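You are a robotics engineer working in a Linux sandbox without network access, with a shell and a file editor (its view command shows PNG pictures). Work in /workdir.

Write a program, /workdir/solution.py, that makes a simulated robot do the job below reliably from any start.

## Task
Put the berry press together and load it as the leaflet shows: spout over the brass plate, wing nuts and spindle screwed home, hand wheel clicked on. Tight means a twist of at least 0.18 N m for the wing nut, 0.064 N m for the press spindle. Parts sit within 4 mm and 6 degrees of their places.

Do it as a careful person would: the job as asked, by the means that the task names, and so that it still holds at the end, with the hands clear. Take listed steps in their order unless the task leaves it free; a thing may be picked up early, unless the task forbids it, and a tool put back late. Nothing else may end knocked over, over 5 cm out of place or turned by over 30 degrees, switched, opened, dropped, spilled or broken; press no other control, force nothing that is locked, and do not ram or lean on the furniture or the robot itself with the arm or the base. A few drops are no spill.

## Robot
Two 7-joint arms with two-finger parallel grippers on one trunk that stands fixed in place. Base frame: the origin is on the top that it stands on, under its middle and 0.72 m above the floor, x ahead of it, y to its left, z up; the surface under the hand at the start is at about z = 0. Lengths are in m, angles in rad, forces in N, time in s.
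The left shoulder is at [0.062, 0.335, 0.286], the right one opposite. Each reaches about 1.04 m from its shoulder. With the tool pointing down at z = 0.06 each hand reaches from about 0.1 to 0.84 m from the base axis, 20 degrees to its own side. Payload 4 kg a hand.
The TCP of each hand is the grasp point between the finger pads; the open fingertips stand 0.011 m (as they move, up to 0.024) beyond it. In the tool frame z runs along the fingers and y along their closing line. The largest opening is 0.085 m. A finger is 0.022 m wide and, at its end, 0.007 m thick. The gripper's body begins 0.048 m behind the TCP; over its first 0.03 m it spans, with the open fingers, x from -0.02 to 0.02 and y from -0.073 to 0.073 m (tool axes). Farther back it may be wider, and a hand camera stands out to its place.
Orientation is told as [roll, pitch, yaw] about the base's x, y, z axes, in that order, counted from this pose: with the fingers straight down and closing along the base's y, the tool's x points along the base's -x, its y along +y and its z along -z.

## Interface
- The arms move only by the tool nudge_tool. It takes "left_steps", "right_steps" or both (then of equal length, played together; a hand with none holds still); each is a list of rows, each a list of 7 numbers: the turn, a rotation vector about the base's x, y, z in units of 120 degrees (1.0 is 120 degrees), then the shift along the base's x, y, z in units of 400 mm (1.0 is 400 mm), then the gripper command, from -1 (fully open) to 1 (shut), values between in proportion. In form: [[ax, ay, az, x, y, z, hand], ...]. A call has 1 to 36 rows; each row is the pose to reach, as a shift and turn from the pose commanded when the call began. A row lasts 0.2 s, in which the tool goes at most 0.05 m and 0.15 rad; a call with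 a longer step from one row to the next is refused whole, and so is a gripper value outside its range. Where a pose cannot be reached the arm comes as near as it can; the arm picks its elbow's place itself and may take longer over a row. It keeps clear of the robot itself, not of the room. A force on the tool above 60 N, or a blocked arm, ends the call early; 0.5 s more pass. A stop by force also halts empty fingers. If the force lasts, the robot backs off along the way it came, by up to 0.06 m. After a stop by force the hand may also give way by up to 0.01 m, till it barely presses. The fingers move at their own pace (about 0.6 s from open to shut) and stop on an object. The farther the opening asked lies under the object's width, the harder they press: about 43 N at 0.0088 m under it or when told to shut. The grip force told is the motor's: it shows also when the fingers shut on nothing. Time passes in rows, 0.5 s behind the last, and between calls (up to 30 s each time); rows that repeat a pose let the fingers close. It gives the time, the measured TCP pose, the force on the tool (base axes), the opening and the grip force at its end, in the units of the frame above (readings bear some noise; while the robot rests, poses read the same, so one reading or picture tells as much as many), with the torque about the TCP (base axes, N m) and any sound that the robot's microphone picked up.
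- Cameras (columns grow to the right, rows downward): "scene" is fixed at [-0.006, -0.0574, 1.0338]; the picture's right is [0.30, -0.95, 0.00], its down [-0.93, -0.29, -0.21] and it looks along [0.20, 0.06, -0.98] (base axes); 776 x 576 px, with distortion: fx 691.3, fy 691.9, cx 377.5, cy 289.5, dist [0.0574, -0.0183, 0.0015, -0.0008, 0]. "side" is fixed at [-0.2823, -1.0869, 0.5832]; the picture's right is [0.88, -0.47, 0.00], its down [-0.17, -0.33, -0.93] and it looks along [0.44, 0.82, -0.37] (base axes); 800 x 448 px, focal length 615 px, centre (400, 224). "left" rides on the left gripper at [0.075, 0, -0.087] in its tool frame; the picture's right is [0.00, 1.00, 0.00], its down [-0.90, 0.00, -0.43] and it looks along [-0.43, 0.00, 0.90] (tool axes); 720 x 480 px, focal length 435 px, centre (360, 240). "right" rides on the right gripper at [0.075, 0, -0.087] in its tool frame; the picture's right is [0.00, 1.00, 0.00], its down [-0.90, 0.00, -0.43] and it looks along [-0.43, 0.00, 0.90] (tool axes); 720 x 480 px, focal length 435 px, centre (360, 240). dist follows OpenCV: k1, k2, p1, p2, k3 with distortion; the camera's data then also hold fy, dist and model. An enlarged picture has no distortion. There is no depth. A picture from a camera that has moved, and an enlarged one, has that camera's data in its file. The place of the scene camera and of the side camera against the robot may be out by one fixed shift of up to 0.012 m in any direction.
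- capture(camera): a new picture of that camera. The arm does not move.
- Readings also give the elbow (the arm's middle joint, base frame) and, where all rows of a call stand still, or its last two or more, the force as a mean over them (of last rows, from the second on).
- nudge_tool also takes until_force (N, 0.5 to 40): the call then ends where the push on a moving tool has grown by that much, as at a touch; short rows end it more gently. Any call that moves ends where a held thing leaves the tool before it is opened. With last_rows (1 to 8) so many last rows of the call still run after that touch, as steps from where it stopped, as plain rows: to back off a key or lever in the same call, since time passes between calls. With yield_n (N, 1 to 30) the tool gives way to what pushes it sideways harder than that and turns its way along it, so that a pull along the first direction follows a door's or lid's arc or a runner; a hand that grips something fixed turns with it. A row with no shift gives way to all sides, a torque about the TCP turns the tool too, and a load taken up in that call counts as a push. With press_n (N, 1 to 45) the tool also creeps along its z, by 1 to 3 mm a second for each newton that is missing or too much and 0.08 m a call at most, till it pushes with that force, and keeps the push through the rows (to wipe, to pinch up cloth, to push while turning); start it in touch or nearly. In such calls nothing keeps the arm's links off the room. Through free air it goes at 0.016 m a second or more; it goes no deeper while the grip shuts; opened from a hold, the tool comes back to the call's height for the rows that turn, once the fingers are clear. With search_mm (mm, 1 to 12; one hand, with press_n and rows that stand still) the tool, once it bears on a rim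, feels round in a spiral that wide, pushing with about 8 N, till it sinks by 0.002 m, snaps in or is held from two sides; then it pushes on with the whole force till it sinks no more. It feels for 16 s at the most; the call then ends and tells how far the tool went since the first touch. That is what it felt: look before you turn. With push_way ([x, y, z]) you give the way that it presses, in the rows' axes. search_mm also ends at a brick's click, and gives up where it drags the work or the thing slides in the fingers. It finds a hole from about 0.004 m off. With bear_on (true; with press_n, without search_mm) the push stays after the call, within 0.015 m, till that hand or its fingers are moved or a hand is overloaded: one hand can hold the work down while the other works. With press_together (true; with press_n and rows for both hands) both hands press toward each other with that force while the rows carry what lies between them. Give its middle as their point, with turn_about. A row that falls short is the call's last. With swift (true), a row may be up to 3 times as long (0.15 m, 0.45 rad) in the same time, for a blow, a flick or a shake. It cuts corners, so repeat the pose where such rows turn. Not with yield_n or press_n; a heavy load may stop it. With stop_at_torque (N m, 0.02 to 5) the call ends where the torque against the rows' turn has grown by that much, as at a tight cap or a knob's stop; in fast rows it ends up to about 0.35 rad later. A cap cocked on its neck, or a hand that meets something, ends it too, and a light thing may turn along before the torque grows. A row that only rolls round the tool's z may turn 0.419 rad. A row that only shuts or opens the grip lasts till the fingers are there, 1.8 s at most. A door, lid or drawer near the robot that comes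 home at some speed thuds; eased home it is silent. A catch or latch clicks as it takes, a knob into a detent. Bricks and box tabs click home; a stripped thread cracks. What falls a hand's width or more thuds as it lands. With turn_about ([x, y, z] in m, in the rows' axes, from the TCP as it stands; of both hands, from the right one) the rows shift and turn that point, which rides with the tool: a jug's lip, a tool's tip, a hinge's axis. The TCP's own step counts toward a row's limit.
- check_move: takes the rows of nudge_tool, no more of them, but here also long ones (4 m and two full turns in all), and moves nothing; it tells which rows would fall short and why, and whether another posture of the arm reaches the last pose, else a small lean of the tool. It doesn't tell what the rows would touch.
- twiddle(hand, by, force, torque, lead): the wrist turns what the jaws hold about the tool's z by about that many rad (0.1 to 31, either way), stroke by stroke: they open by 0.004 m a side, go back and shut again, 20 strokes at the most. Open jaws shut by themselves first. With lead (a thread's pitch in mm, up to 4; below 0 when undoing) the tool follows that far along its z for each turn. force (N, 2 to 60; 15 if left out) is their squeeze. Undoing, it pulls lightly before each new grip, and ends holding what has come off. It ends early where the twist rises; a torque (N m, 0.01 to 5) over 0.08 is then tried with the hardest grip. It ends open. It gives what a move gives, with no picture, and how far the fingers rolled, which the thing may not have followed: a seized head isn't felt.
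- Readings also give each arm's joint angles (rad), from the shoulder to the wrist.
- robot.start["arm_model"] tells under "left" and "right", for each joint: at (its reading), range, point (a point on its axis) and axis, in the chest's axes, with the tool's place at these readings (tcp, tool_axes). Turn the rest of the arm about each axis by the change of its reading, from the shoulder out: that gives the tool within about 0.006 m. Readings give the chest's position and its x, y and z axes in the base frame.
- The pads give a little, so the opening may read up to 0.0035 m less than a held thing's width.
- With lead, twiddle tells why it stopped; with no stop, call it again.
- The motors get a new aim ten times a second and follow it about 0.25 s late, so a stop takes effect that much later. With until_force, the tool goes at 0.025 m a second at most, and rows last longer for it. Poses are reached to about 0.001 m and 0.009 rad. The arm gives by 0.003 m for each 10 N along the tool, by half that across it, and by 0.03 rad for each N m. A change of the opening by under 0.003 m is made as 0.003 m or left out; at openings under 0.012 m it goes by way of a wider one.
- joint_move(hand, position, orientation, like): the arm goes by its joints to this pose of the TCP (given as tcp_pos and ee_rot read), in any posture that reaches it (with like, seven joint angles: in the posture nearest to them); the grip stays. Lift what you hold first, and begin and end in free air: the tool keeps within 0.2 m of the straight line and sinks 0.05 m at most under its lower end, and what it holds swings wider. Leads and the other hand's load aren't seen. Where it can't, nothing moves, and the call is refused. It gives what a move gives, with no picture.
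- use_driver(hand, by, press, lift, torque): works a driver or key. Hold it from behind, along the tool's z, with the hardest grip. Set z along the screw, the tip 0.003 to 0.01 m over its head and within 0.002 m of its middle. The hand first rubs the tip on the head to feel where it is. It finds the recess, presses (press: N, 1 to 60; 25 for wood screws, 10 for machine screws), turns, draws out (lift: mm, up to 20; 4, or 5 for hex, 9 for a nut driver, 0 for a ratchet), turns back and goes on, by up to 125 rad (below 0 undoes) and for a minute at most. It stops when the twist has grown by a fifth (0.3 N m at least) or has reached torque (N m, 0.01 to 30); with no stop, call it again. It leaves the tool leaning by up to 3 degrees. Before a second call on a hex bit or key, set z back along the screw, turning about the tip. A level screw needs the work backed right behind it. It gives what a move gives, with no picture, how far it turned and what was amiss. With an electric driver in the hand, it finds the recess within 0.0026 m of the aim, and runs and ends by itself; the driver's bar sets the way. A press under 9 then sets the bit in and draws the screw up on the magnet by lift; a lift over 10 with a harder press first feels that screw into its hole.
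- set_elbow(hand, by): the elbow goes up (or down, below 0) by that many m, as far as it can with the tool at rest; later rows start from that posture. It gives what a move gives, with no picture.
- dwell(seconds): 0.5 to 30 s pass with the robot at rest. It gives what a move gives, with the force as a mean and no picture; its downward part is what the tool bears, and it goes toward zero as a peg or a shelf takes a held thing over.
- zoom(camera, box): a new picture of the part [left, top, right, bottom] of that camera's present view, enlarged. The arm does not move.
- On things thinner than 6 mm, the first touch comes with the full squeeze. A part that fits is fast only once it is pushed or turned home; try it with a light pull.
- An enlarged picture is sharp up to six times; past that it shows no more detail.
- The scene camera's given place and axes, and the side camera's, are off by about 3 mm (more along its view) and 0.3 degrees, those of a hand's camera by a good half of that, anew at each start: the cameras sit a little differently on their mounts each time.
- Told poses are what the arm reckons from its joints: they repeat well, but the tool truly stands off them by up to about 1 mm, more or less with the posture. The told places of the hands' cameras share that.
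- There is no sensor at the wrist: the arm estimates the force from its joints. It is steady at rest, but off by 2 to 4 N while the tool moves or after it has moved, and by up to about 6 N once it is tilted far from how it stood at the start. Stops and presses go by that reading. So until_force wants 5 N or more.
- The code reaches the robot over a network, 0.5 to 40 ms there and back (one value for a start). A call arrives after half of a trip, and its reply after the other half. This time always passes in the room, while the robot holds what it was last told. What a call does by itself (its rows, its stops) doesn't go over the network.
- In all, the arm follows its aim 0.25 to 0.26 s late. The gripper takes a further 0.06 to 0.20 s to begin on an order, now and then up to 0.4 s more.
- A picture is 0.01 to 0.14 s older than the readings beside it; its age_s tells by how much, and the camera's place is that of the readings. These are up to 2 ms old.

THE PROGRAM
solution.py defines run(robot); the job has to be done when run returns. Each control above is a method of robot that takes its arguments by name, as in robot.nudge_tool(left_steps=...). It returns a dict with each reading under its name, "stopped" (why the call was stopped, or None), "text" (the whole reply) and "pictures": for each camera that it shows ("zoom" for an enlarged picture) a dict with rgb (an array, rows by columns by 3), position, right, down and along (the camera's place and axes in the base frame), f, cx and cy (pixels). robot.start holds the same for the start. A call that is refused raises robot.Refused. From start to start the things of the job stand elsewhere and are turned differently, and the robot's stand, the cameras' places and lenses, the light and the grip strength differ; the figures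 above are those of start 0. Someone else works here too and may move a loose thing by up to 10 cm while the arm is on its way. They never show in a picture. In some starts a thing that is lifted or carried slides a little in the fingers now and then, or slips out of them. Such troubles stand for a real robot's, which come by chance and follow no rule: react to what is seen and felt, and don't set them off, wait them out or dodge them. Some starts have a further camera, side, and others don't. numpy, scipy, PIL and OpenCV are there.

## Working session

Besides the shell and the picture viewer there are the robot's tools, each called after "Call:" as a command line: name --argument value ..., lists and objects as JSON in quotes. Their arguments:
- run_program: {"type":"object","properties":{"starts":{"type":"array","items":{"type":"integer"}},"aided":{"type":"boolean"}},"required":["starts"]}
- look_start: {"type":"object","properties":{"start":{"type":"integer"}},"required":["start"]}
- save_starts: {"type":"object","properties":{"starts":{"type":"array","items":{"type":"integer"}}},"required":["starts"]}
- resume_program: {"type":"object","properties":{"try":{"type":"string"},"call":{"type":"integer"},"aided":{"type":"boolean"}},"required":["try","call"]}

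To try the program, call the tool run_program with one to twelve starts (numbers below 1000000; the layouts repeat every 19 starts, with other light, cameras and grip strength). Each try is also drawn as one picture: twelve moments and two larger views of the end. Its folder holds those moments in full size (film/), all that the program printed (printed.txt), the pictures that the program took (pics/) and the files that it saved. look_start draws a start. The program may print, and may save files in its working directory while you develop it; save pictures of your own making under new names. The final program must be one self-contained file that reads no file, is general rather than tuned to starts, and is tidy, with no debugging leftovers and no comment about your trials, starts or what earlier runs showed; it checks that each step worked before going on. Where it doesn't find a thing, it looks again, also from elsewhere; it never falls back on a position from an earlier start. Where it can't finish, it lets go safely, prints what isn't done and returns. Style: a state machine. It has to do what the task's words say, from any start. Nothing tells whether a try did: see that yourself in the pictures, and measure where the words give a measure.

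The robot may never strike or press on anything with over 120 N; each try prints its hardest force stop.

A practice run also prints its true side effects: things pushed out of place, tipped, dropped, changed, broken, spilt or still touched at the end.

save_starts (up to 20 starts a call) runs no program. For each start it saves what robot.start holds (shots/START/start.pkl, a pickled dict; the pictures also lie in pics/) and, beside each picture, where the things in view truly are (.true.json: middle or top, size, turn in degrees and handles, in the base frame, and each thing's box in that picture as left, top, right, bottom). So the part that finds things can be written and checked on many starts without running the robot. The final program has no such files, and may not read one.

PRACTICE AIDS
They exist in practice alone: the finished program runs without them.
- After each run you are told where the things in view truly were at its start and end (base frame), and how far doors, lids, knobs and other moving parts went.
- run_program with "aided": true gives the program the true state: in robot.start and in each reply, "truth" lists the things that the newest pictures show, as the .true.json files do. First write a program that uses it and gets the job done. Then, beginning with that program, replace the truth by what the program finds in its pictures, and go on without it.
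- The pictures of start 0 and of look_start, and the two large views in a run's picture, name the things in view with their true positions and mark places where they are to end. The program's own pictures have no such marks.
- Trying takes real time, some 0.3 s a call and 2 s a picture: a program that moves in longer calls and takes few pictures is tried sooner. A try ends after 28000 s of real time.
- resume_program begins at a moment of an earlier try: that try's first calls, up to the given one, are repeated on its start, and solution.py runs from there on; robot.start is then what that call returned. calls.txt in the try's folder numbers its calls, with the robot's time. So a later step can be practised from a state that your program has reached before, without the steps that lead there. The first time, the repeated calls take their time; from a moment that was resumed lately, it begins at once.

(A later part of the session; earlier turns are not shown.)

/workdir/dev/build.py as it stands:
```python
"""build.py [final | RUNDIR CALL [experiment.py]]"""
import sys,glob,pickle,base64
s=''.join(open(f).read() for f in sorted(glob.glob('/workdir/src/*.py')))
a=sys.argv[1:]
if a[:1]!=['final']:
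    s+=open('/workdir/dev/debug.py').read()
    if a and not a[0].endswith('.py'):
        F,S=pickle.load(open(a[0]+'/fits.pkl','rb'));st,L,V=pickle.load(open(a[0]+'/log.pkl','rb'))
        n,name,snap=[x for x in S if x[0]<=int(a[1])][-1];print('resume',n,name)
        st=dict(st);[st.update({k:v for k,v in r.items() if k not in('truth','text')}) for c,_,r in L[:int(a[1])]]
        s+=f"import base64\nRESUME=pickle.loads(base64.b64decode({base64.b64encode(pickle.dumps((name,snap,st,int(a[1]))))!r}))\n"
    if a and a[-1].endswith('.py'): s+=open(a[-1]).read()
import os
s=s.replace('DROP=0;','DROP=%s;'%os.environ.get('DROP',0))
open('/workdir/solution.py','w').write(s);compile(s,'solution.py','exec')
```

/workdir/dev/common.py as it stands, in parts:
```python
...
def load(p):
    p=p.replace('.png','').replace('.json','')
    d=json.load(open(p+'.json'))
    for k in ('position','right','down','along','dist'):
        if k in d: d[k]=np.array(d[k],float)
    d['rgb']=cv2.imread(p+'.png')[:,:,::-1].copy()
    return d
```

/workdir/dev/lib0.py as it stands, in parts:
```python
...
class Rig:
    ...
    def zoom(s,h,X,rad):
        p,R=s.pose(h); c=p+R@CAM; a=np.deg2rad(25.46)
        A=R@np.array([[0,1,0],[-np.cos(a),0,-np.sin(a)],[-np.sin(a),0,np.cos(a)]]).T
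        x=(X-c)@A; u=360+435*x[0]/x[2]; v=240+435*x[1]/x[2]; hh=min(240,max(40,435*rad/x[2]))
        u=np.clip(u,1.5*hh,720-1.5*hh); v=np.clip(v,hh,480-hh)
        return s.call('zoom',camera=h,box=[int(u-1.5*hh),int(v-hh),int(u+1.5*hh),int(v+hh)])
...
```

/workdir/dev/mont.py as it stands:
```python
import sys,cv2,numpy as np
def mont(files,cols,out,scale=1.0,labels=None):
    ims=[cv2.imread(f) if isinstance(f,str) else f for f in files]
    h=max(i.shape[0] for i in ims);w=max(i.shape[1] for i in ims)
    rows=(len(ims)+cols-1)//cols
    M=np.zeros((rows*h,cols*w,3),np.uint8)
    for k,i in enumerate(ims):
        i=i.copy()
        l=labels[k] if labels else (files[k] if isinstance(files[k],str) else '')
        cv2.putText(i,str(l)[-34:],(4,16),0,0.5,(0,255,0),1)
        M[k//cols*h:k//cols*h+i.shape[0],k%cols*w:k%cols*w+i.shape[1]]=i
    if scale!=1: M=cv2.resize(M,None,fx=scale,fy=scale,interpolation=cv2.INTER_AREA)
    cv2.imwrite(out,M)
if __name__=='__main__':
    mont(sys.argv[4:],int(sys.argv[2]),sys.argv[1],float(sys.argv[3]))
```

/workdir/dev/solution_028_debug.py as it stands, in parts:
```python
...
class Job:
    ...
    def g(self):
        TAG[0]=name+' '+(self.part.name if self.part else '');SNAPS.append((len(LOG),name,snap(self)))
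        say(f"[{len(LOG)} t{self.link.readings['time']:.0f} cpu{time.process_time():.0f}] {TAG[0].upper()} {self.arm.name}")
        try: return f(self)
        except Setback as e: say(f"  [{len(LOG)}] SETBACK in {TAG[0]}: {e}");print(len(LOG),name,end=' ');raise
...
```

```bash
cd /workdir && python dev/build.py final && cp solution.py dev/final_032.py && awk 'length>120' solution.py; wc -l solution.py; grep -n -i "truth\|pickle\|open(\|debug\|start [0-9]" solution.py; diff dev/final_029.py solution.py
```

```text
2091 solution.py
524a525
>         self.taken_at = []        # where it has been picked up
1474a1476,1479
>     def remoteness(self, spots):
>         """How hard each spot is to reach from straight above, for the arm that has it easier: from 0 to 1."""
>         return np.minimum(np.minimum(*(arm.chain.strain(pose(spots, tool_axes(0))) for arm in self.arms)), 1)
> 
1556c1561,1564
<         """Yield tool poses at which the held part hangs just above a free spot: the level ones, then the others."""
---
>         """Yield tool poses at which the held part hangs just above a free spot: the level ones, then the others.
> 
>         A good spot is easy to reach from straight above, and is not one from which the part was taken before.
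>         """
1565,1566c1573,1577
<         costs = (arm.chain.strain(tools) + 2 * np.linalg.norm(tools[:, :3, 3] - arm.tool[:3, 3], axis=1)
<                  + (np.linalg.norm(tools[:, :2, 3] - part.foot.pose[:2, 3], axis=1) < 0.19))
---
>         spots = apply(tools @ arm.in_hand, part.shape.centre)
>         costs = (arm.chain.strain(tools) + 3 * self.remoteness(spots)
>                  + 2 * np.linalg.norm(spots - arm.tool[:3, 3], axis=1)
>                  + (np.linalg.norm(spots[:, :2] - part.foot.pose[:2, 3], axis=1) < 0.19)
>                  + sum(np.linalg.norm((spots - before)[:, :2], axis=1) < 0.06 for before in part.taken_at))
1610c1621
<                 costs = arm.chain.strain(tools) + awkward + outside - openness
---
>                 costs = arm.chain.strain(tools) + awkward + outside + 2 * self.remoteness(end) - openness
1862a1874
>         part.taken_at.append(part.centre)
2058,2059c2070,2073
<         restings = itertools.islice(self.scene.restings(arm), 0, 60, 3)
<         if not any(arm.go(tool, [pose(-0.035 * Z) @ tool]) for tool in restings):
---
>         for _ in range(2):
>             restings = itertools.islice(self.scene.restings(arm), 0, 60, 3)
>             if any(arm.go(tool, [pose(-0.035 * Z) @ tool]) for tool in restings):
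>                 break
```

Call:
run_program --starts '[95,81,82,83,84,85,86,87,88,89,90,91]'

```text
start 95: the program ran to its end; ended at 972 s after 686 calls; force stops 0; side effects: none; picture: runs/032_start95/film.png
truly, at the start (base frame, m): press foot middle [0.298, -0.034, 0.07], turned -92.0 degrees; juice pan middle [0.364, 0.184, 0.022], turned 174.0 degrees; strainer plate middle [0.209, 0.131, 0.015], turned -17.0 degrees; slatted cage middle [0.215, 0.292, 0.04], turned 26.0 degrees; berry pouch middle [0.214, -0.212, 0.025], turned 1.0 degrees; press plate middle [0.168, -0.3, 0.012], turned -87.0 degrees; thrust block middle [0.244, -0.31, 0.021], turned 135.0 degrees; press yoke middle [0.392, -0.249, 0.019], turned 172.0 degrees; wing nut middle [0.313, -0.422, 0.02], turned 4.0 degrees; wing nut middle [0.392, -0.19, 0.01], turned -52.0 degrees; press spindle middle [0.476, -0.336, 0.017], turned -22.0 degrees; hand wheel middle [0.486, 0.251, 0.019], turned 1.0 degrees; berry press leaflet middle [0.623, -0.021, 0.133], turned -90.0 degrees; right berry press parts board middle [0.344, -0.315, 0.019], turned -103.0 degrees; left berry press parts board middle [0.355, 0.239, 0.005], turned -88.0 degrees
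truly, at the end (base frame, m): press foot middle [0.298, -0.033, 0.07], turned -91.0 degrees; juice pan middle [0.292, -0.033, 0.026], turned -91.0 degrees; strainer plate middle [0.304, -0.034, 0.025], turned -45.0 degrees; slatted cage middle [0.305, -0.034, 0.052], turned 50.0 degrees; berry pouch middle [0.303, -0.033, 0.05], turned -72.0 degrees; press plate middle [0.306, -0.034, 0.08], turned -167.0 degrees; thrust block middle [0.305, -0.033, 0.089], turned -169.0 degrees; press yoke middle [0.305, -0.033, 0.121], turned -91.0 degrees; wing nut middle [0.303, -0.102, 0.133], turned 145.0 degrees; wing nut middle [0.306, 0.036, 0.133], turned 72.0 degrees; press spindle middle [0.305, -0.033, 0.137], turned 24.0 degrees; hand wheel middle [0.305, -0.033, 0.169], turned -56.0 degrees; right berry press parts board middle [0.344, -0.315, 0.019], turned -103.0 degrees; left berry press parts board middle [0.355, 0.239, 0.005], turned -88.0 degrees
Setback: the juice pan is no longer where it was seen.
The press is together and loaded.

start 81: the program ran to its end; ended at 1102 s after 790 calls; force stops 0; side effects: none; picture: runs/032_start81/film.png
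truly, at the start (base frame, m): press foot middle [0.362, -0.056, 0.07], turned 96.0 degrees; juice pan middle [0.423, 0.163, 0.022], turned -171.0 degrees; strainer plate middle [0.168, 0.149, 0.007], turned -50.0 degrees; slatted cage middle [0.209, 0.289, 0.038], turned 52.0 degrees; berry pouch middle [0.225, -0.185, 0.028], turned -114.0 degrees; press plate middle [0.191, -0.405, 0.017], turned 136.0 degrees; thrust block middle [0.183, -0.301, 0.011], turned 27.0 degrees; press yoke middle [0.328, -0.397, 0.019], turned 98.0 degrees; wing nut middle [0.512, -0.347, 0.008], turned 76.0 degrees; wing nut middle [0.443, -0.276, 0.02], turned -166.0 degrees; press spindle middle [0.507, -0.384, 0.019], turned 18.0 degrees; hand wheel middle [0.447, 0.344, 0.019], turned 7.0 degrees; berry press leaflet middle [0.618, -0.032, 0.133], turned -89.0 degrees; right berry press parts board middle [0.357, -0.295, 0.019], turned -90.0 degrees; left berry press parts board middle [0.361, 0.244, 0.005], turned -91.0 degrees
truly, at the end (base frame, m): press foot middle [0.361, -0.056, 0.07], turned 96.0 degrees; juice pan middle [0.368, -0.056, 0.026], turned 96.0 degrees; strainer plate middle [0.354, -0.057, 0.025], turned -28.0 degrees; slatted cage middle [0.355, -0.057, 0.052], turned 143.0 degrees; berry pouch middle [0.352, -0.057, 0.05], turned -92.0 degrees; press plate middle [0.356, -0.056, 0.08], turned -173.0 degrees; thrust block middle [0.357, -0.056, 0.089], turned 53.0 degrees; press yoke middle [0.355, -0.058, 0.121], turned -84.0 degrees; wing nut middle [0.347, 0.012, 0.133], turned -127.0 degrees; wing nut middle [0.362, -0.126, 0.133], turned -45.0 degrees; press spindle middle [0.355, -0.058, 0.137], turned 60.0 degrees; hand wheel middle [0.355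, -0.058, 0.169], turned -45.0 degrees; right berry press parts board middle [0.357, -0.295, 0.019], turned -90.0 degrees; left berry press parts board middle [0.361, 0.244, 0.005], turned -91.0 degrees
Setback: the thrust block is no longer where it was seen.
Setback: the wing nut had to be pushed into the open.
The press is together and loaded.

start 82: the program ran to its end; ended at 1030 s after 719 calls; force stops 0; side effects: none; picture: runs/032_start82/film.png
truly, at the start (base frame, m): press foot middle [0.239, 0.066, 0.07], turned -76.0 degrees; juice pan middle [0.425, 0.215, 0.022], turned 108.0 degrees; strainer plate middle [0.206, 0.26, 0.015], turned -48.0 degrees; slatted cage middle [0.224, 0.404, 0.04], turned -130.0 degrees; berry pouch middle [0.257, -0.123, 0.028], turned -75.0 degrees; press plate middle [0.177, -0.268, 0.012], turned 80.0 degrees; thrust block middle [0.22, -0.339, 0.011], turned -15.0 degrees; press yoke middle [0.47, -0.236, 0.019], turned -176.0 degrees; wing nut middle [0.372, -0.165, 0.02], turned -132.0 degrees; wing nut middle [0.38, -0.063, 0.012], turned 128.0 degrees; press spindle middle [0.502, -0.29, 0.016], turned -9.0 degrees; hand wheel middle [0.432, 0.437, 0.019], turned -174.0 degrees; right berry press parts board middle [0.357, -0.195, 0.019], turned -90.0 degrees; left berry press parts board middle [0.355, 0.323, 0.005], turned -85.0 degrees; berry press leaflet middle [0.621, 0.045, 0.133], turned -90.0 degrees
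truly, at the end (base frame, m): press foot middle [0.239, 0.067, 0.07], turned -76.0 degrees; juice pan middle [0.234, 0.065, 0.026], turned -76.0 degrees; strainer plate middle [0.247, 0.068, 0.025], turned 47.0 degrees; slatted cage middle [0.246, 0.068, 0.052], turned 155.0 degrees; berry pouch middle [0.245, 0.068, 0.05], turned -45.0 degrees; press plate middle [0.246, 0.068, 0.08], turned -11.0 degrees; thrust block middle [0.247, 0.068, 0.089], turned 23.0 degrees; press yoke middle [0.246, 0.068, 0.121], turned -76.0 degrees; wing nut middle [0.263, 0.001, 0.133], turned -24.0 degrees; wing nut middle [0.229, 0.135, 0.133], turned -97.0 degrees; press spindle middle [0.246, 0.068, 0.137], turned 48.0 degrees; hand wheel middle [0.246, 0.068, 0.169], turned 116.0 degrees; left berry press parts board middle [0.355, 0.323, 0.005], turned -85.0 degrees
Setback: the thrust block is no longer where it was seen.
The press is together and loaded.

start 83: the program ran to its end; ended at 984 s after 692 calls; force stops 0; side effects: none; picture: runs/032_start83/film.png
truly, at the start (base frame, m): press foot middle [0.344, 0.129, 0.07], turned -111.0 degrees; juice pan middle [0.352, 0.378, 0.022], turned 56.0 degrees; strainer plate middle [0.197, 0.32, 0.014], turned -177.0 degrees; slatted cage middle [0.171, 0.468, 0.036], turned 35.0 degrees; berry pouch middle [0.2, -0.04, 0.024], turned 54.0 degrees; press plate middle [0.221, -0.263, 0.022], turned -165.0 degrees; thrust block middle [0.203, -0.179, 0.016], turned -169.0 degrees; press yoke middle [0.342, -0.145, 0.019], turned -90.0 degrees; wing nut middle [0.291, -0.003, 0.007], turned -157.0 degrees; wing nut middle [0.39, -0.014, 0.01], turned 161.0 degrees; press spindle middle [0.588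, -0.154, 0.012], turned -18.0 degrees; hand wheel middle [0.364, 0.514, 0.019], turned 151.0 degrees; right berry press parts board middle [0.357, -0.145, 0.019], turned -90.0 degrees; left berry press parts board middle [0.349, 0.408, 0.005], turned -83.0 degrees; berry press leaflet middle [0.616, 0.162, 0.133], turned -90.0 degrees
truly, at the end (base frame, m): press foot middle [0.344, 0.129, 0.07], turned -111.0 degrees; juice pan middle [0.339, 0.131, 0.026], turned -111.0 degrees; strainer plate middle [0.351, 0.127, 0.025], turned -39.0 degrees; slatted cage middle [0.351, 0.127, 0.052], turned -109.0 degrees; berry pouch middle [0.351, 0.126, 0.05], turned 27.0 degrees; press plate middle [0.352, 0.127, 0.08], turned -145.0 degrees; thrust block middle [0.351, 0.127, 0.089], turned 143.0 degrees; press yoke middle [0.351, 0.127, 0.121], turned -111.0 degrees; wing nut middle [0.327, 0.062, 0.133], turned 159.0 degrees; wing nut middle [0.375, 0.192, 0.133], turned -114.0 degrees; press spindle middle [0.351, 0.127, 0.137], turned 169.0 degrees; hand wheel middle [0.351, 0.127, 0.169], turned 90.0 degrees; left berry press parts board middle [0.349, 0.408, 0.005], turned -83.0 degrees
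The press is together and loaded.

start 84: the program ran to its end; ended at 913 s after 652 calls; force stops 0; side effects: none; picture: runs/032_start84/film.png
truly, at the start (base frame, m): press foot middle [0.252, 0.048, 0.07], turned 42.0 degrees; juice pan middle [0.422, 0.278, 0.022], turned -11.0 degrees; strainer plate middle [0.209, 0.266, 0.017], turned -120.0 degrees; slatted cage middle [0.245, 0.462, 0.04], turned -139.0 degrees; berry pouch middle [0.28, -0.181, 0.028], turned -85.0 degrees; press plate middle [0.183, -0.2, 0.012], turned 102.0 degrees; thrust block middle [0.258, -0.353, 0.011], turned -23.0 degrees; press yoke middle [0.316, -0.272, 0.019], turned 156.0 degrees; wing nut middle [0.474, -0.11, 0.02], turned -76.0 degrees; wing nut middle [0.373, -0.119, 0.02], turned 102.0 degrees; press spindle middle [0.499, -0.174, 0.019], turned -27.0 degrees; hand wheel middle [0.361, 0.457, 0.019], turned -95.0 degrees; right berry press parts board middle [0.357, -0.195, 0.019], turned -90.0 degrees; berry press leaflet middle [0.624, 0.119, 0.133], turned -90.0 degrees; left berry press parts board middle [0.339, 0.361, 0.005], turned -93.0 degrees
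truly, at the end (base frame, m): press foot middle [0.252, 0.048, 0.07], turned 42.0 degrees; juice pan middle [0.255, 0.043, 0.026], turned 42.0 degrees; strainer plate middle [0.246, 0.054, 0.025], turned -126.0 degrees; slatted cage middle [0.247, 0.053, 0.052], turned 74.0 degrees; berry pouch middle [0.247, 0.053, 0.05], turned -58.0 degrees; press plate middle [0.247, 0.053, 0.08], turned 96.0 degrees; thrust block middle [0.248, 0.053, 0.089], turned 34.0 degrees; press yoke middle [0.247, 0.054, 0.121], turned -138.0 degrees; wing nut middle [0.196, 0.007, 0.133], turned -8.0 degrees; wing nut middle [0.298, 0.099, 0.133], turned -112.0 degrees; press spindle middle [0.247, 0.054, 0.137], turned -20.0 degrees; hand wheel middle [0.247, 0.054, 0.169], turned 172.0 degrees; left berry press parts board middle [0.339, 0.361, 0.005], turned -93.0 degrees
The press is together and loaded.

start 85: the program ran to its end; ended at 1166 s after 829 calls; force stops 0; side effects: none; picture: runs/032_start85/film.png
truly, at the start (base frame, m): press foot middle [0.235, -0.04, 0.07], turned -23.0 degrees; juice pan middle [0.314, 0.316, 0.022], turned 88.0 degrees; strainer plate middle [0.255, 0.17, 0.017], turned -117.0 degrees; slatted cage middle [0.169, 0.315, 0.035], turned -136.0 degrees; berry pouch middle [0.2, -0.2, 0.024], turned -122.0 degrees; press plate middle [0.262, -0.303, 0.022], turned -90.0 degrees; thrust block middle [0.208, -0.401, 0.018], turned 54.0 degrees; press yoke middle [0.342, -0.295, 0.019], turned -90.0 degrees; wing nut middle [0.507, -0.305, 0.013], turned -12.0 degrees; wing nut middle [0.475, -0.216, 0.02], turned -166.0 degrees; press spindle middle [0.457, -0.422, 0.015], turned -54.0 degrees; hand wheel middle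 [0.456, 0.168, 0.019], turned 11.0 degrees; berry press leaflet middle [0.629, 0.0, 0.133], turned -90.0 degrees; right berry press parts board middle [0.357, -0.295, 0.019], turned -90.0 degrees; left berry press parts board middle [0.349, 0.276, 0.005], turned -86.0 degrees
truly, at the end (base frame, m): press foot middle [0.218, -0.12, 0.07], turned -15.0 degrees; juice pan middle [0.216, -0.126, 0.026], turned -14.0 degrees; strainer plate middle [0.218, -0.115, 0.025], turned -159.0 degrees; slatted cage middle [0.219, -0.114, 0.052], turned -110.0 degrees; berry pouch middle [0.217, -0.112, 0.05], turned 94.0 degrees; press plate middle [0.219, -0.114, 0.08], turned -76.0 degrees; thrust block middle [0.22, -0.113, 0.089], turned 130.0 degrees; press yoke middle [0.219, -0.114, 0.121], turned -15.0 degrees; wing nut middle [0.153, -0.096, 0.133], turned 137.0 degrees; wing nut middle [0.286, -0.131, 0.133], turned 53.0 degrees; press spindle middle [0.219, -0.114, 0.137], turned 27.0 degrees; hand wheel middle [0.219, -0.114, 0.169], turned -48.0 degrees; right berry press parts board middle [0.362, -0.321, 0.019], turned -86.0 degrees; left berry press parts board middle [0.349, 0.276, 0.005], turned -86.0 degrees
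Setback: the left arm did not arrive (stopped in row 6 (left hand): the held thing left the tool; the commanded pose is now the measured one).
Setback: the left arm did not arrive (None).
Setback: the left arm did not arrive (None).
Setback: the press is no longer where it was seen.
Setback: the wing nut cannot be passed on and has to be put down.
The press is together and loaded.

start 86: the program ran to its end; ended at 1477 s after 1028 calls; force stops 0; side effects: none; picture: runs/032_start86/film.png
truly, at the start (base frame, m): press foot middle [0.318, -0.02, 0.07], turned 144.0 degrees; juice pan middle [0.378, 0.22, 0.022], turned -25.0 degrees; strainer plate middle [0.209, 0.206, 0.017], turned -92.0 degrees; slatted cage middle [0.204, 0.368, 0.036], turned -101.0 degrees; berry pouch middle [0.252, -0.192, 0.028], turned 78.0 degrees; press plate middle [0.173, -0.375, 0.012], turned -27.0 degrees; thrust block middle [0.189, -0.301, 0.011], turned 66.0 degrees; press yoke middle [0.327, -0.35, 0.019], turned 100.0 degrees; wing nut middle [0.351, -0.152, 0.007], turned -169.0 degrees; wing nut middle [0.509, -0.278, 0.012], turned -44.0 degrees; press spindle middle [0.428, -0.42, 0.015], turned -135.0 degrees; hand wheel middle [0.319, 0.365, 0.016], turned -173.0 degrees; left berry press parts board middle [0.348, 0.235, 0.005], turned -94.0 degrees; berry press leaflet middle [0.622, -0.03, 0.133], turned -90.0 degrees; right berry press parts board middle [0.357, -0.295, 0.019], turned -90.0 degrees
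truly, at the end (base frame, m): press foot middle [0.318, -0.02, 0.07], turned 144.0 degrees; juice pan middle [0.322, -0.017, 0.026], turned 145.0 degrees; strainer plate middle [0.316, -0.027, 0.025], turned -147.0 degrees; slatted cage middle [0.315, -0.027, 0.052], turned -174.0 degrees; berry pouch middle [0.314, -0.027, 0.05], turned 91.0 degrees; press plate middle [0.315, -0.026, 0.08], turned 49.0 degrees; thrust block middle [0.315, -0.026, 0.089], turned 2.0 degrees; press yoke middle [0.313, -0.026, 0.121], turned 144.0 degrees; wing nut middle [0.258, 0.015, 0.133], turned -147.0 degrees; wing nut middle [0.37, -0.066, 0.133], turned -121.0 degrees; press spindle middle [0.313, -0.026, 0.137], turned 115.0 degrees; hand wheel middle [0.313, -0.026, 0.169], turned 23.0 degrees; right berry press parts board middle [0.357, -0.295, 0.019], turned -90.0 degrees; left berry press parts board middle [0.348, 0.235, 0.005], turned -94.0 degrees
Setback: the left arm did not arrive (stopped in row 12 (left hand): the held thing left the tool; the commanded pose is now the measured one).
Setback: the fingers did not close on the juice pan.
Setback: the left arm did not arrive (stopped in row 9 (left hand): the held thing left the tool; the commanded pose is now the measured one).
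Setback: the juice pan is no longer where it was seen.
Setback: the left arm did not arrive (stopped in row 10 (left hand): the held thing left the tool; the commanded pose is now the measured one).
Setback: the berry pouch is not to be seen in its place.
Setback: the wing nut cannot be passed on and has to be put down.
The press is together and loaded.

start 87: the program ran to its end; ended at 1005 s after 724 calls; force stops 0; side effects: none; picture: runs/032_start87/film.png
truly, at the start (base frame, m): press foot middle [0.404, -0.02, 0.07], turned 19.0 degrees; juice pan middle [0.407, 0.171, 0.022], turned -145.0 degrees; strainer plate middle [0.246, 0.147, 0.017], turned -6.0 degrees; slatted cage middle [0.247, 0.359, 0.037], turned 32.0 degrees; berry pouch middle [0.217, -0.231, 0.028], turned 1.0 degrees; press plate middle [0.25, -0.314, 0.022], turned -98.0 degrees; thrust block middle [0.175, -0.385, 0.011], turned -36.0 degrees; press yoke middle [0.377, -0.422, 0.019], turned -68.0 degrees; wing nut middle [0.426, -0.198, 0.012], turned 114.0 degrees; wing nut middle [0.48, -0.358, 0.02], turned -41.0 degrees; press spindle middle [0.42, -0.315, 0.022], turned -73.0 degrees; hand wheel middle [0.389, 0.334, 0.019], turned -119.0 degrees; berry press leaflet middle [0.622, -0.03, 0.133], turned -90.0 degrees; right berry press parts board middle [0.345, -0.32, 0.019], turned -98.0 degrees; left berry press parts board middle [0.34, 0.219, 0.005], turned -90.0 degrees
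truly, at the end (base frame, m): press foot middle [0.403, -0.019, 0.07], turned 18.0 degrees; juice pan middle [0.405, -0.024, 0.026], turned 18.0 degrees; strainer plate middle [0.401, -0.012, 0.025], turned -26.0 degrees; slatted cage middle [0.4, -0.011, 0.052], turned 5.0 degrees; berry pouch middle [0.401, -0.013, 0.05], turned 41.0 degrees; press plate middle [0.401, -0.011, 0.08], turned -57.0 degrees; thrust block middle [0.401, -0.012, 0.089], turned -2.0 degrees; press yoke middle [0.401, -0.012, 0.121], turned -162.0 degrees; wing nut middle [0.467, 0.009, 0.133], turned -136.0 degrees; wing nut middle [0.335, -0.033, 0.133], turned 60.0 degrees; press spindle middle [0.401, -0.012, 0.137], turned -10.0 degrees; hand wheel middle [0.401, -0.012, 0.169], turned -165.0 degrees; right berry press parts board middle [0.345, -0.32, 0.019], turned -98.0 degrees
Setback: the press spindle is no longer where it was seen.
The press is together and loaded.

start 88: the program ran to its end; ended at 919 s after 643 calls; force stops 0; side effects: none; picture: runs/032_start88/film.png
truly, at the start (base frame, m): press foot middle [0.28, -0.023, 0.07], turned 79.0 degrees; juice pan middle [0.431, 0.179, 0.022], turned -147.0 degrees; strainer plate middle [0.258, 0.162, 0.017], turned 28.0 degrees; slatted cage middle [0.213, 0.318, 0.037], turned 100.0 degrees; berry pouch middle [0.176, -0.224, 0.018], turned 169.0 degrees; press plate middle [0.167, -0.414, 0.012], turned 9.0 degrees; thrust block middle [0.187, -0.306, 0.011], turned -77.0 degrees; press yoke middle [0.342, -0.295, 0.019], turned -90.0 degrees; wing nut middle [0.391, -0.209, 0.02], turned -45.0 degrees; wing nut middle [0.456, -0.243, 0.02], turned -142.0 degrees; press spindle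 middle [0.352, -0.169, 0.015], turned 47.0 degrees; hand wheel middle [0.5, 0.325, 0.019], turned 148.0 degrees; berry press leaflet middle [0.621, -0.02, 0.133], turned -90.0 degrees; right berry press parts board middle [0.357, -0.295, 0.019], turned -90.0 degrees; left berry press parts board middle [0.365, 0.229, 0.005], turned -92.0 degrees
truly, at the end (base frame, m): press foot middle [0.28, -0.023, 0.07], turned 79.0 degrees; juice pan middle [0.285, -0.025, 0.026], turned 79.0 degrees; strainer plate middle [0.273, -0.022, 0.025], turned 15.0 degrees; slatted cage middle [0.273, -0.022, 0.052], turned -165.0 degrees; berry pouch middle [0.271, -0.023, 0.05], turned -177.0 degrees; press plate middle [0.273, -0.021, 0.08], turned 124.0 degrees; thrust block middle [0.274, -0.021, 0.089], turned -148.0 degrees; press yoke middle [0.273, -0.021, 0.121], turned -101.0 degrees; wing nut middle [0.286, 0.046, 0.133], turned 169.0 degrees; wing nut middle [0.259, -0.09, 0.133], turned 55.0 degrees; press spindle middle [0.273, -0.021, 0.137], turned 114.0 degrees; hand wheel middle [0.273, -0.021, 0.169], turned 69.0 degrees; right berry press parts board middle [0.357, -0.295, 0.019], turned -90.0 degrees
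The press is together and loaded.

start 89: the program ran to its end; ended at 970 s after 670 calls; force stops 0; side effects: none; picture: runs/032_start89/film.png
truly, at the start (base frame, m): press foot middle [0.402, -0.087, 0.07], turned 94.0 degrees; juice pan middle [0.422, 0.139, 0.022], turned -147.0 degrees; strainer plate middle [0.187, 0.208, 0.013], turned -1.0 degrees; slatted cage middle [0.239, 0.338, 0.036], turned 25.0 degrees; berry pouch middle [0.167, -0.301, 0.018], turned 3.0 degrees; press plate middle [0.252, -0.386, 0.022], turned 64.0 degrees; thrust block middle [0.236, -0.48, 0.016], turned -47.0 degrees; press yoke middle [0.374, -0.374, 0.019], turned -69.0 degrees; wing nut middle [0.524, -0.41, 0.007], turned -86.0 degrees; wing nut middle [0.484, -0.242, 0.02], turned -154.0 degrees; press spindle middle [0.52, -0.34, 0.016], turned 45.0 degrees; hand wheel middle [0.396, 0.317, 0.016], turned -167.0 degrees; berry press leaflet middle [0.622, -0.08, 0.133], turned -90.0 degrees; right berry press parts board middle [0.357, -0.345, 0.019], turned -90.0 degrees; left berry press parts board middle [0.356, 0.189, 0.005], turned -92.0 degrees
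truly, at the end (base frame, m): press foot middle [0.402, -0.087, 0.07], turned 94.0 degrees; juice pan middle [0.407, -0.086, 0.026], turned 94.0 degrees; strainer plate middle [0.395, -0.088, 0.025], turned 31.0 degrees; slatted cage middle [0.396, -0.089, 0.052], turned -38.0 degrees; berry pouch middle [0.394, -0.087, 0.05], turned -117.0 degrees; press plate middle [0.396, -0.088, 0.08], turned 140.0 degrees; thrust block middle [0.396, -0.087, 0.089], turned 76.0 degrees; press yoke middle [0.396, -0.086, 0.121], turned 95.0 degrees; wing nut middle [0.4, -0.156, 0.133], turned 49.0 degrees; wing nut middle [0.39, -0.018, 0.133], turned 58.0 degrees; press spindle middle [0.396, -0.086, 0.137], turned 123.0 degrees; hand wheel middle [0.396, -0.086, 0.169], turned 16.0 degrees; right berry press parts board middle [0.357, -0.345, 0.019], turned -90.0 degrees
The press is together and loaded.

start 90: the program ran to its end; ended at 870 s after 626 calls; force stops 0; side effects: none; picture: runs/032_start90/film.png
truly, at the start (base frame, m): press foot middle [0.308, -0.041, 0.07], turned 160.0 degrees; juice pan middle [0.413, 0.173, 0.022], turned -148.0 degrees; strainer plate middle [0.202, 0.167, 0.017], turned 163.0 degrees; slatted cage middle [0.196, 0.356, 0.035], turned -128.0 degrees; berry pouch middle [0.181, -0.192, 0.018], turned 83.0 degrees; press plate middle [0.172, -0.4, 0.012], turned 38.0 degrees; thrust block middle [0.276, -0.36, 0.021], turned -80.0 degrees; press yoke middle [0.397, -0.424, 0.017], turned 12.0 degrees; wing nut middle [0.38, -0.335, 0.02], turned 135.0 degrees; wing nut middle [0.488, -0.353, 0.02], turned -101.0 degrees; press spindle middle [0.368, -0.147, 0.011], turned 123.0 degrees; hand wheel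 middle [0.404, 0.355, 0.015], turned -2.0 degrees; berry press leaflet middle [0.626, -0.035, 0.133], turned -91.0 degrees; right berry press parts board middle [0.357, -0.295, 0.019], turned -90.0 degrees; left berry press parts board middle [0.348, 0.225, 0.005], turned -93.0 degrees
truly, at the end (base frame, m): press foot middle [0.308, -0.041, 0.07], turned 160.0 degrees; juice pan middle [0.311, -0.036, 0.026], turned 161.0 degrees; strainer plate middle [0.307, -0.048, 0.025], turned 134.0 degrees; slatted cage middle [0.307, -0.048, 0.052], turned -83.0 degrees; berry pouch middle [0.305, -0.049, 0.05], turned 103.0 degrees; press plate middle [0.307, -0.047, 0.08], turned 143.0 degrees; thrust block middle [0.308, -0.047, 0.089], turned -56.0 degrees; press yoke middle [0.306, -0.048, 0.121], turned -20.0 degrees; wing nut middle [0.241, -0.024, 0.133], turned -14.0 degrees; wing nut middle [0.37, -0.071, 0.133], turned 48.0 degrees; press spindle middle [0.306, -0.048, 0.137], turned -138.0 degrees; hand wheel middle [0.306, -0.048, 0.169], turned -9.0 degrees; right berry press parts board middle [0.357, -0.295, 0.019], turned -90.0 degrees
The press is together and loaded.

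start 91: the program ran to its end; ended at 1257 s after 869 calls; force stops 0; side effects: none; picture: runs/032_start91/film.png
truly, at the start (base frame, m): press foot middle [0.373, -0.041, 0.07], turned -80.0 degrees; juice pan middle [0.431, 0.192, 0.022], turned -144.0 degrees; strainer plate middle [0.209, 0.194, 0.015], turned 24.0 degrees; slatted cage middle [0.253, 0.349, 0.04], turned -132.0 degrees; berry pouch middle [0.172, -0.284, 0.018], turned -171.0 degrees; press plate middle [0.269, -0.309, 0.022], turned -89.0 degrees; thrust block middle [0.235, -0.457, 0.011], turned 169.0 degrees; press yoke middle [0.349, -0.299, 0.019], turned -89.0 degrees; wing nut middle [0.469, -0.27, 0.02], turned 66.0 degrees; wing nut middle [0.388, -0.179, 0.02], turned -3.0 degrees; press spindle middle [0.51, -0.34, 0.015], turned 44.0 degrees; hand wheel middle [0.368, 0.326, 0.019], turned 142.0 degrees; right berry press parts board middle [0.364, -0.299, 0.019], turned -89.0 degrees; berry press leaflet middle [0.622, -0.03, 0.133], turned -90.0 degrees; left berry press parts board middle [0.363, 0.239, 0.005], turned -89.0 degrees
truly, at the end (base frame, m): press foot middle [0.373, -0.041, 0.07], turned -80.0 degrees; juice pan middle [0.367, -0.042, 0.026], turned -81.0 degrees; strainer plate middle [0.379, -0.04, 0.025], turned -16.0 degrees; slatted cage middle [0.379, -0.04, 0.052], turned -163.0 degrees; berry pouch middle [0.38, -0.039, 0.05], turned 166.0 degrees; press plate middle [0.379, -0.039, 0.08], turned -32.0 degrees; thrust block middle [0.38, -0.039, 0.089], turned -95.0 degrees; press yoke middle [0.38, -0.039, 0.121], turned -80.0 degrees; wing nut middle [0.368, 0.028, 0.133], turned -113.0 degrees; wing nut middle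 [0.392, -0.108, 0.133], turned -113.0 degrees; press spindle middle [0.38, -0.039, 0.137], turned -46.0 degrees; hand wheel middle [0.38, -0.039, 0.169], turned 122.0 degrees; right berry press parts board middle [0.364, -0.299, 0.019], turned -89.0 degrees; left berry press parts board middle [0.363, 0.239, 0.005], turned -89.0 degrees
Setback: the left arm did not arrive (stopped in row 16 (left hand): the held thing left the tool; the commanded pose is now the measured one).
Setback: the right arm did not arrive (stopped in row 16 (right hand): the held thing left the tool; the commanded pose is now the measured one).
Setback: the left arm did not arrive (stopped in row 11 (left hand): the held thing left the tool; the commanded pose is now the measured one).
The press is together and loaded.
```

View /workdir/runs/032_start85/film.png

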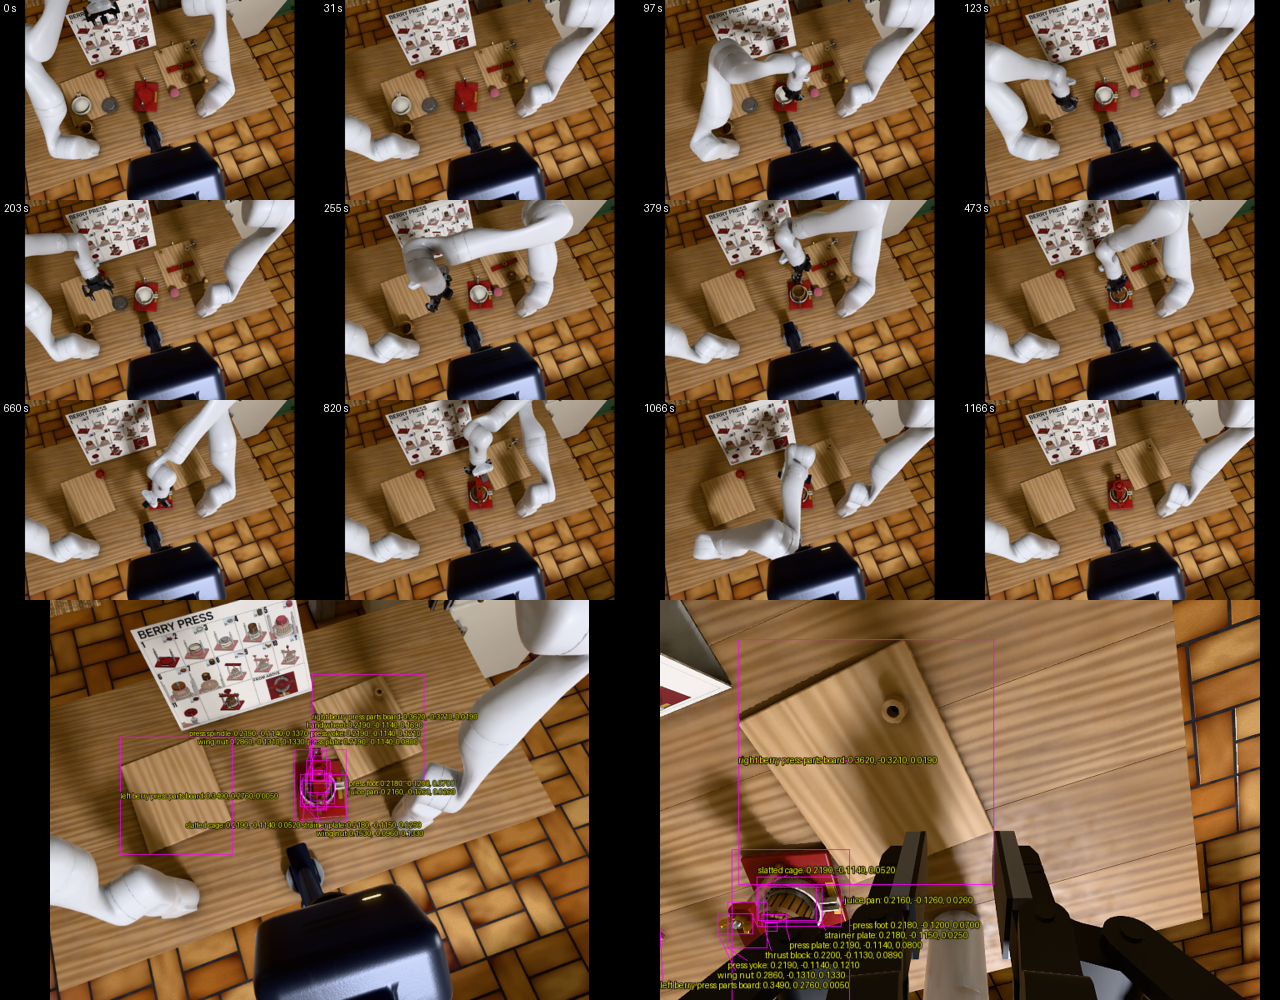

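```bash
cd /workdir; ls runs/032_start85/film; ls runs/032_start85/pics | wc -l; ls runs/032_start85/pics | head -20; grep -n -v "zoom\|nudge_tool\|check_move" runs/032_start85/calls.txt | awk '{printf "%s %s %s; ", $1,$2,$4}' | cut -c1-3000
```

```text
00_0s.png
01_31s.png
02_97s.png
03_123s.png
04_203s.png
05_255s.png
06_379s.png
07_473s.png
08_660s.png
09_820s.png
10_1066s.png
11_1166s.png
440
000_left.json
000_left.png
000_right.json
000_right.png
000_scene.json
000_scene.png
000_side.json
000_side.png
011_zoom.json
011_zoom.png
012_zoom.json
012_zoom.png
015_right.json
015_right.png
019_right.json
019_right.png
022_right.json
022_right.png
025_right.json
025_right.png
13:13 20.6 capture; 16:16 23.1 capture; 19:19 25.2 capture; 22:22 27.5 capture; 30:30 33.7 capture; 33:33 36.0 capture; 36:36 38.2 capture; 39:39 40.4 capture; 61:61 98.4 capture; 93:93 132.8 capture; 96:96 135.2 capture; 99:99 137.3 capture; 102:102 139.7 capture; 113:113 151.2 capture; 116:116 153.8 capture; 119:119 155.9 capture; 122:122 157.7 capture; 171:171 243.8 capture; 174:174 246.0 capture; 177:177 247.8 capture; 180:180 250.3 capture; 191:191 262.2 capture; 194:194 264.3 capture; 197:197 266.1 capture; 200:200 268.6 capture; 229:229 326.6 capture; 265:265 372.0 capture; 304:304 420.9 capture; 353:353 470.0 capture; 380:380 502.8 capture; 412:412 538.1 capture; 473:473 627.6 capture; 603:603 822.8 capture; 693:693 966.0 joint_move; 737:737 1034.3 capture; 801:801 1131.7 capture; 829:829 1166.4 joint_move; 
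```

```bash
cd /workdir; python - <<'E'
import json,glob,numpy as np
d='runs/032_start85'
for l in open(d+'/calls.txt').read().split('\n')[62:175]:
    n=int(l.split()[0]);g=glob.glob(f'{d}/pics/{n:03d}_*.json');e=''
    if g:
        j=json.load(open(g[0]));e=f"{np.round(j['position'],3)} along {np.round(j['along'],2)} right {np.round(j['right'],2)}"
    if 'check_move' not in l: print(l,e)
E
cat runs/032_start85/pics/011_zoom.json | head -c 700
```

```text
63 101.5 s nudge_tool 
64 102.4 s nudge_tool [0.392 0.372 0.116] along [-0.32 -0.52 -0.79] right [ 0.85 -0.52 -0.  ]
66 104.8 s nudge_tool 
67 104.8 s zoom 
68 104.9 s zoom 
69 106.4 s nudge_tool [ 0.256 -0.138  0.137] along [-0.37  0.48 -0.79] right [-0.8  -0.61 -0.  ]
70 106.4 s zoom 
71 106.5 s zoom [ 0.255 -0.136  0.138] along [-0.36  0.48 -0.8 ] right [-0.8  -0.61 -0.01]
73 110.7 s nudge_tool 
74 110.7 s zoom 
75 112.3 s nudge_tool 
76 112.3 s zoom 
78 116.7 s nudge_tool [ 0.197 -0.134  0.249] along [-0.22  0.38 -0.9 ] right [-0.86 -0.5  -0.  ]
79 116.7 s zoom [ 0.197 -0.134  0.249] along [-0.22  0.38 -0.9 ] right [-0.86 -0.5  -0.  ]
80 119.2 s nudge_tool 
81 120.6 s nudge_tool [ 0.33  -0.056  0.249] along [-0.22  0.37 -0.9 ] right [-0.86 -0.5   0.01]
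82 120.6 s zoom [ 0.33  -0.056  0.249] along [-0.22  0.37 -0.9 ] right [-0.86 -0.5   0.01]
83 122.6 s nudge_tool 
85 124.4 s nudge_tool 
86 125.2 s nudge_tool [0.278 0.053 0.192] along [-0.46  0.46 -0.76] right [-0.71 -0.71 -0.  ]
87 126.2 s nudge_tool 
89 130.4 s nudge_tool 
90 131.1 s nudge_tool 
92 132.8 s nudge_tool [0.329 0.115 0.141] along [-0.45  0.34 -0.83] right [-0.6 -0.8  0. ]
93 132.8 s capture 
95 135.2 s nudge_tool [0.326 0.117 0.111] along [-0.45  0.34 -0.83] right [-0.6 -0.8  0. ]
96 135.2 s capture 
98 137.3 s nudge_tool 
99 137.3 s capture 
101 139.7 s nudge_tool 
102 139.7 s capture 
104 141.8 s nudge_tool 
105 141.8 s zoom 
106 144.0 s nudge_tool 
107 144.0 s zoom 
109 148.4 s nudge_tool 
110 149.5 s nudge_tool 
112 151.2 s nudge_tool 
113 151.2 s capture 
115 153.8 s nudge_tool [ 0.405 -0.268  0.524] along [-0.06 -0.   -1.  ] right [-0. -1.  0.]
116 153.8 s capture 
118 155.9 s nudge_tool [ 0.461 -0.06   0.523] along [-0.27 -0.   -0.96] right [ 0. -1. -0.]
119 155.9 s capture 
121 157.7 s nudge_tool [ 0.381 -0.1    0.432] along [-0.37 -0.22 -0.9 ] right [ 0.5  -0.87 -0.  ]
122 157.7 s capture 
124 159.9 s nudge_tool 
125 159.9 s zoom 
126 162.0 s nudge_tool 
127 162.0 s zoom 
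129 193.9 s nudge_tool 
130 194.0 s zoom [0.461 0.507 0.492] along [-0.27  0.   -0.96] right [ 0. -1. -0.]
131 194.0 s zoom 
132 195.5 s nudge_tool 
133 195.5 s zoom [0.615 0.286 0.514] along [-0.18 -0.   -0.98] right [-0. -1.  0.]
134 195.6 s zoom 
136 198.4 s nudge_tool [0.405 0.253 0.524] along [-0.06  0.   -1.  ] right [ 0. -1. -0.]
137 198.4 s zoom 
138 200.0 s nudge_tool 
139 200.0 s zoom 
141 204.9 s nudge_tool 
142 204.9 s zoom 
143 207.4 s nudge_tool [0.257 0.117 0.432] along [-0.37 -0.22 -0.9 ] right [ 0.5  -0.86  0.  ]
144 208.8 s nudge_tool 
145 208.8 s zoom [ 0.38  -0.098  0.432] along [-0.37 -0.22 -0.9 ] right [ 0.5  -0.86  0.  ]
146 210.9 s nudge_tool 
148 213.1 s nudge_tool 
150 217.3 s nudge_tool [ 0.322 -0.08   0.249] along [-0.37 -0.22 -0.9 ] right [ 0.5  -0.87  0.  ]
152 218.5 s nudge_tool [0.246 0.053 0.249] along [-0.37 -0.22 -0.9 ] right [ 0.5  -0.86  0.  ]
153 221.6 s nudge_tool [0.246 0.053 0.249] along [-0.37 -0.22 -0.9 ] right [ 0.5  -0.86  0.  ]
154 222.7 s nudge_tool 
155 223.8 s nudge_tool 
157 227.8 s nudge_tool 
159 233.4 s nudge_tool 
160 233.4 s zoom 
161 233.4 s zoom 
162 234.9 s nudge_tool [0.319 0.065 0.142] along [-0.41  0.28 -0.87] right [-0.41 -0.91 -0.1 ]
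163 234.9 s zoom 
164 235.0 s zoom 
165 236.4 s nudge_tool [0.319 0.068 0.112] along [-0.41  0.28 -0.87] right [-0.41 -0.91 -0.1 ]
167 241.4 s nudge_tool 
168 242.1 s nudge_tool 
170 243.8 s nudge_tool 
171 243.8 s capture 
173 246.0 s nudge_tool 
174 246.0 s capture 
{"position": [0.5, -0.4972, 0.4675], "right": [-0.345, -0.9386, -0.0026], "down": [-0.847, 0.3101, 0.4318], "along": [-0.4044, 0.1511, -0.902], "f": 1128.6, "cx": 862.1, "cy": -127.1, "age_s": 0.045}
```

```bash
cd /workdir && python dev/mont.py view/a.png 2 0.9 runs/032_start85/film/03_123s.png runs/032_start85/film/04_203s.png runs/032_start85/film/05_255s.png runs/032_start85/film/06_379s.png
```

```text
(no output)
```

View /workdir/view/a.png

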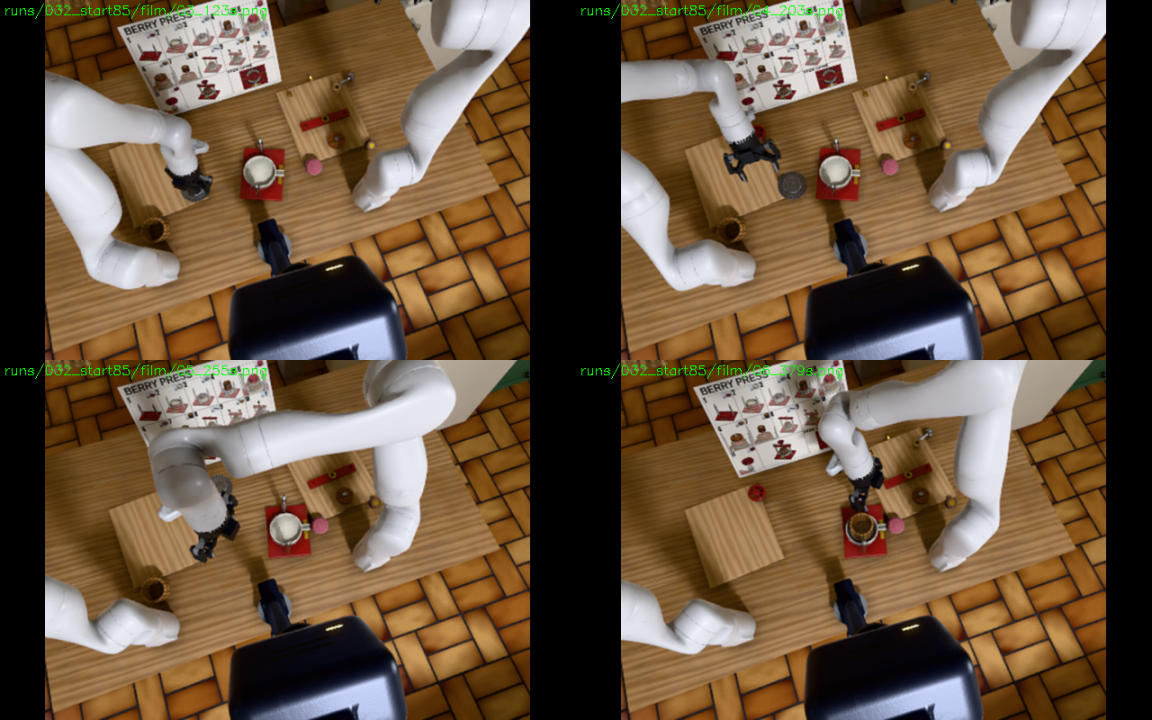

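```bash
cd /workdir && cat > solution.py <<'E'
def run(robot):
    print(robot.start['text'])
    for c in ('scene','side','left','right'):
        try: robot.capture(camera=c)
        except Exception as e: print(e)
    try: robot.zoom(camera='side',box=[250,100,550,330])
    except Exception as e: print(e)
E
grep -n "PALM =" -B3 -A12 src/12_parts.py; grep -n "def finger_shape" -A16 src/12_parts.py; grep -n "def foot_shape" -A14 src/12_parts.py; cat runs/032_start85/pics/000_side.json
```

```text
158-    return s.box((36, 100), (-18, 18), (-125, -83)).box((33, 81), (-46, 46), (-168, -138))
159-
160-
161:PALM = palm_shape()
162-MAST = mast_shape()
163-COLUMN = Shape(10).tube(52, 0, 160).tube(72, 150, 335)
164-UPPER_ARM = Shape(25).tube(60, 0, 465)
165-FOREARM = Shape(25).tube(52, 0, 315)
166-
167-
138:def finger_shape(gap):
139-    """Both fingers with their links, in the tool's axes, at an opening in whole mm."""
140-    s, tip, y = Shape(3), finger_reach(gap), gap / 2
141-    heel = (61 + 0.1 * gap, -68 - 0.3 * gap)
142-    outlines = [
143-        (11, [(y, tip), (y + 7, tip), (y + 7, tip - 38), (y, tip - 38)]),
144-        (8, [(y + 7, tip - 6), (y + 13, tip - 6), (y + 13, tip - 38), (y + 7, tip - 38)]),
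145-        (19.5, [(y, tip - 38), (y + 14, tip - 36), (6, -80), (20, -80)]),
146-        (13.5, [(y + 13, tip - 36), (y + 28, tip - 43), (y + 32, tip - 50), heel, (heel[0], heel[1] + 9), (30, -88)]),
147-    ]
148-    for side, (half, outline) in itertools.product((-1, 1), outlines):
149-        s.hull([(x, side * a, b) for a, b in outline for x in (-half, half)])
150-    return s
151-
152-
153-def palm_shape():
154-    """The rest of the hand with its cameras, and the wrist, in the tool's axes."""
5:def foot_shape():
6-    """The origin is under the middle of the ring; the brass plate lies toward -y."""
7-    s = Shape(3).box((-86, 86), (-74, 60), (0, 13.2)).tube(55.8, 12, 20.2, bore=52)
8-    s.ring(55.8, 20.1).ring(52, 20.4).frame((-32.4, 32.4), (-70, -57.6), 13.9)
9-    s.frame((-85.8, 85.8), (-73.5, 59.4), 12.9)
10-    for x in (-POST, POST):
11-        s.tube(7.5, 12, 112.8, x=x).wall(7.55, 20, 112, x=x).ring(7.55, 112.8, x=x)
12-        s.tube(4, 112, 138.9, x=x).wall(4.05, 114, 137, x=x).ring(3.1, 139.7, x=x)
13-    return s
14-
15-
16-def pan_shape():
17-    """The spout points toward -y."""
18-    s = Shape(2).tube(50.8, 0, 23.9, bore=47.5).tube(50.8, 0, 3.5).box((-8.6, 8.6), (-76, -50), (9, 11))
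19-    s.ring(50.8, 23.9).ring(47.5, 23.8).ring(50.9, 1).wall(50.9, 2, 23)
{"position": [0.2298, -0.9809, 0.3396], "right": [0.9996, -0.0272, 0.0], "down": [-0.0067, -0.2462, -0.9692], "along": [0.0264, 0.9688, -0.2463], "f": 615.4, "cx": 400.0, "cy": 224.0, "age_s": 0.052}
```

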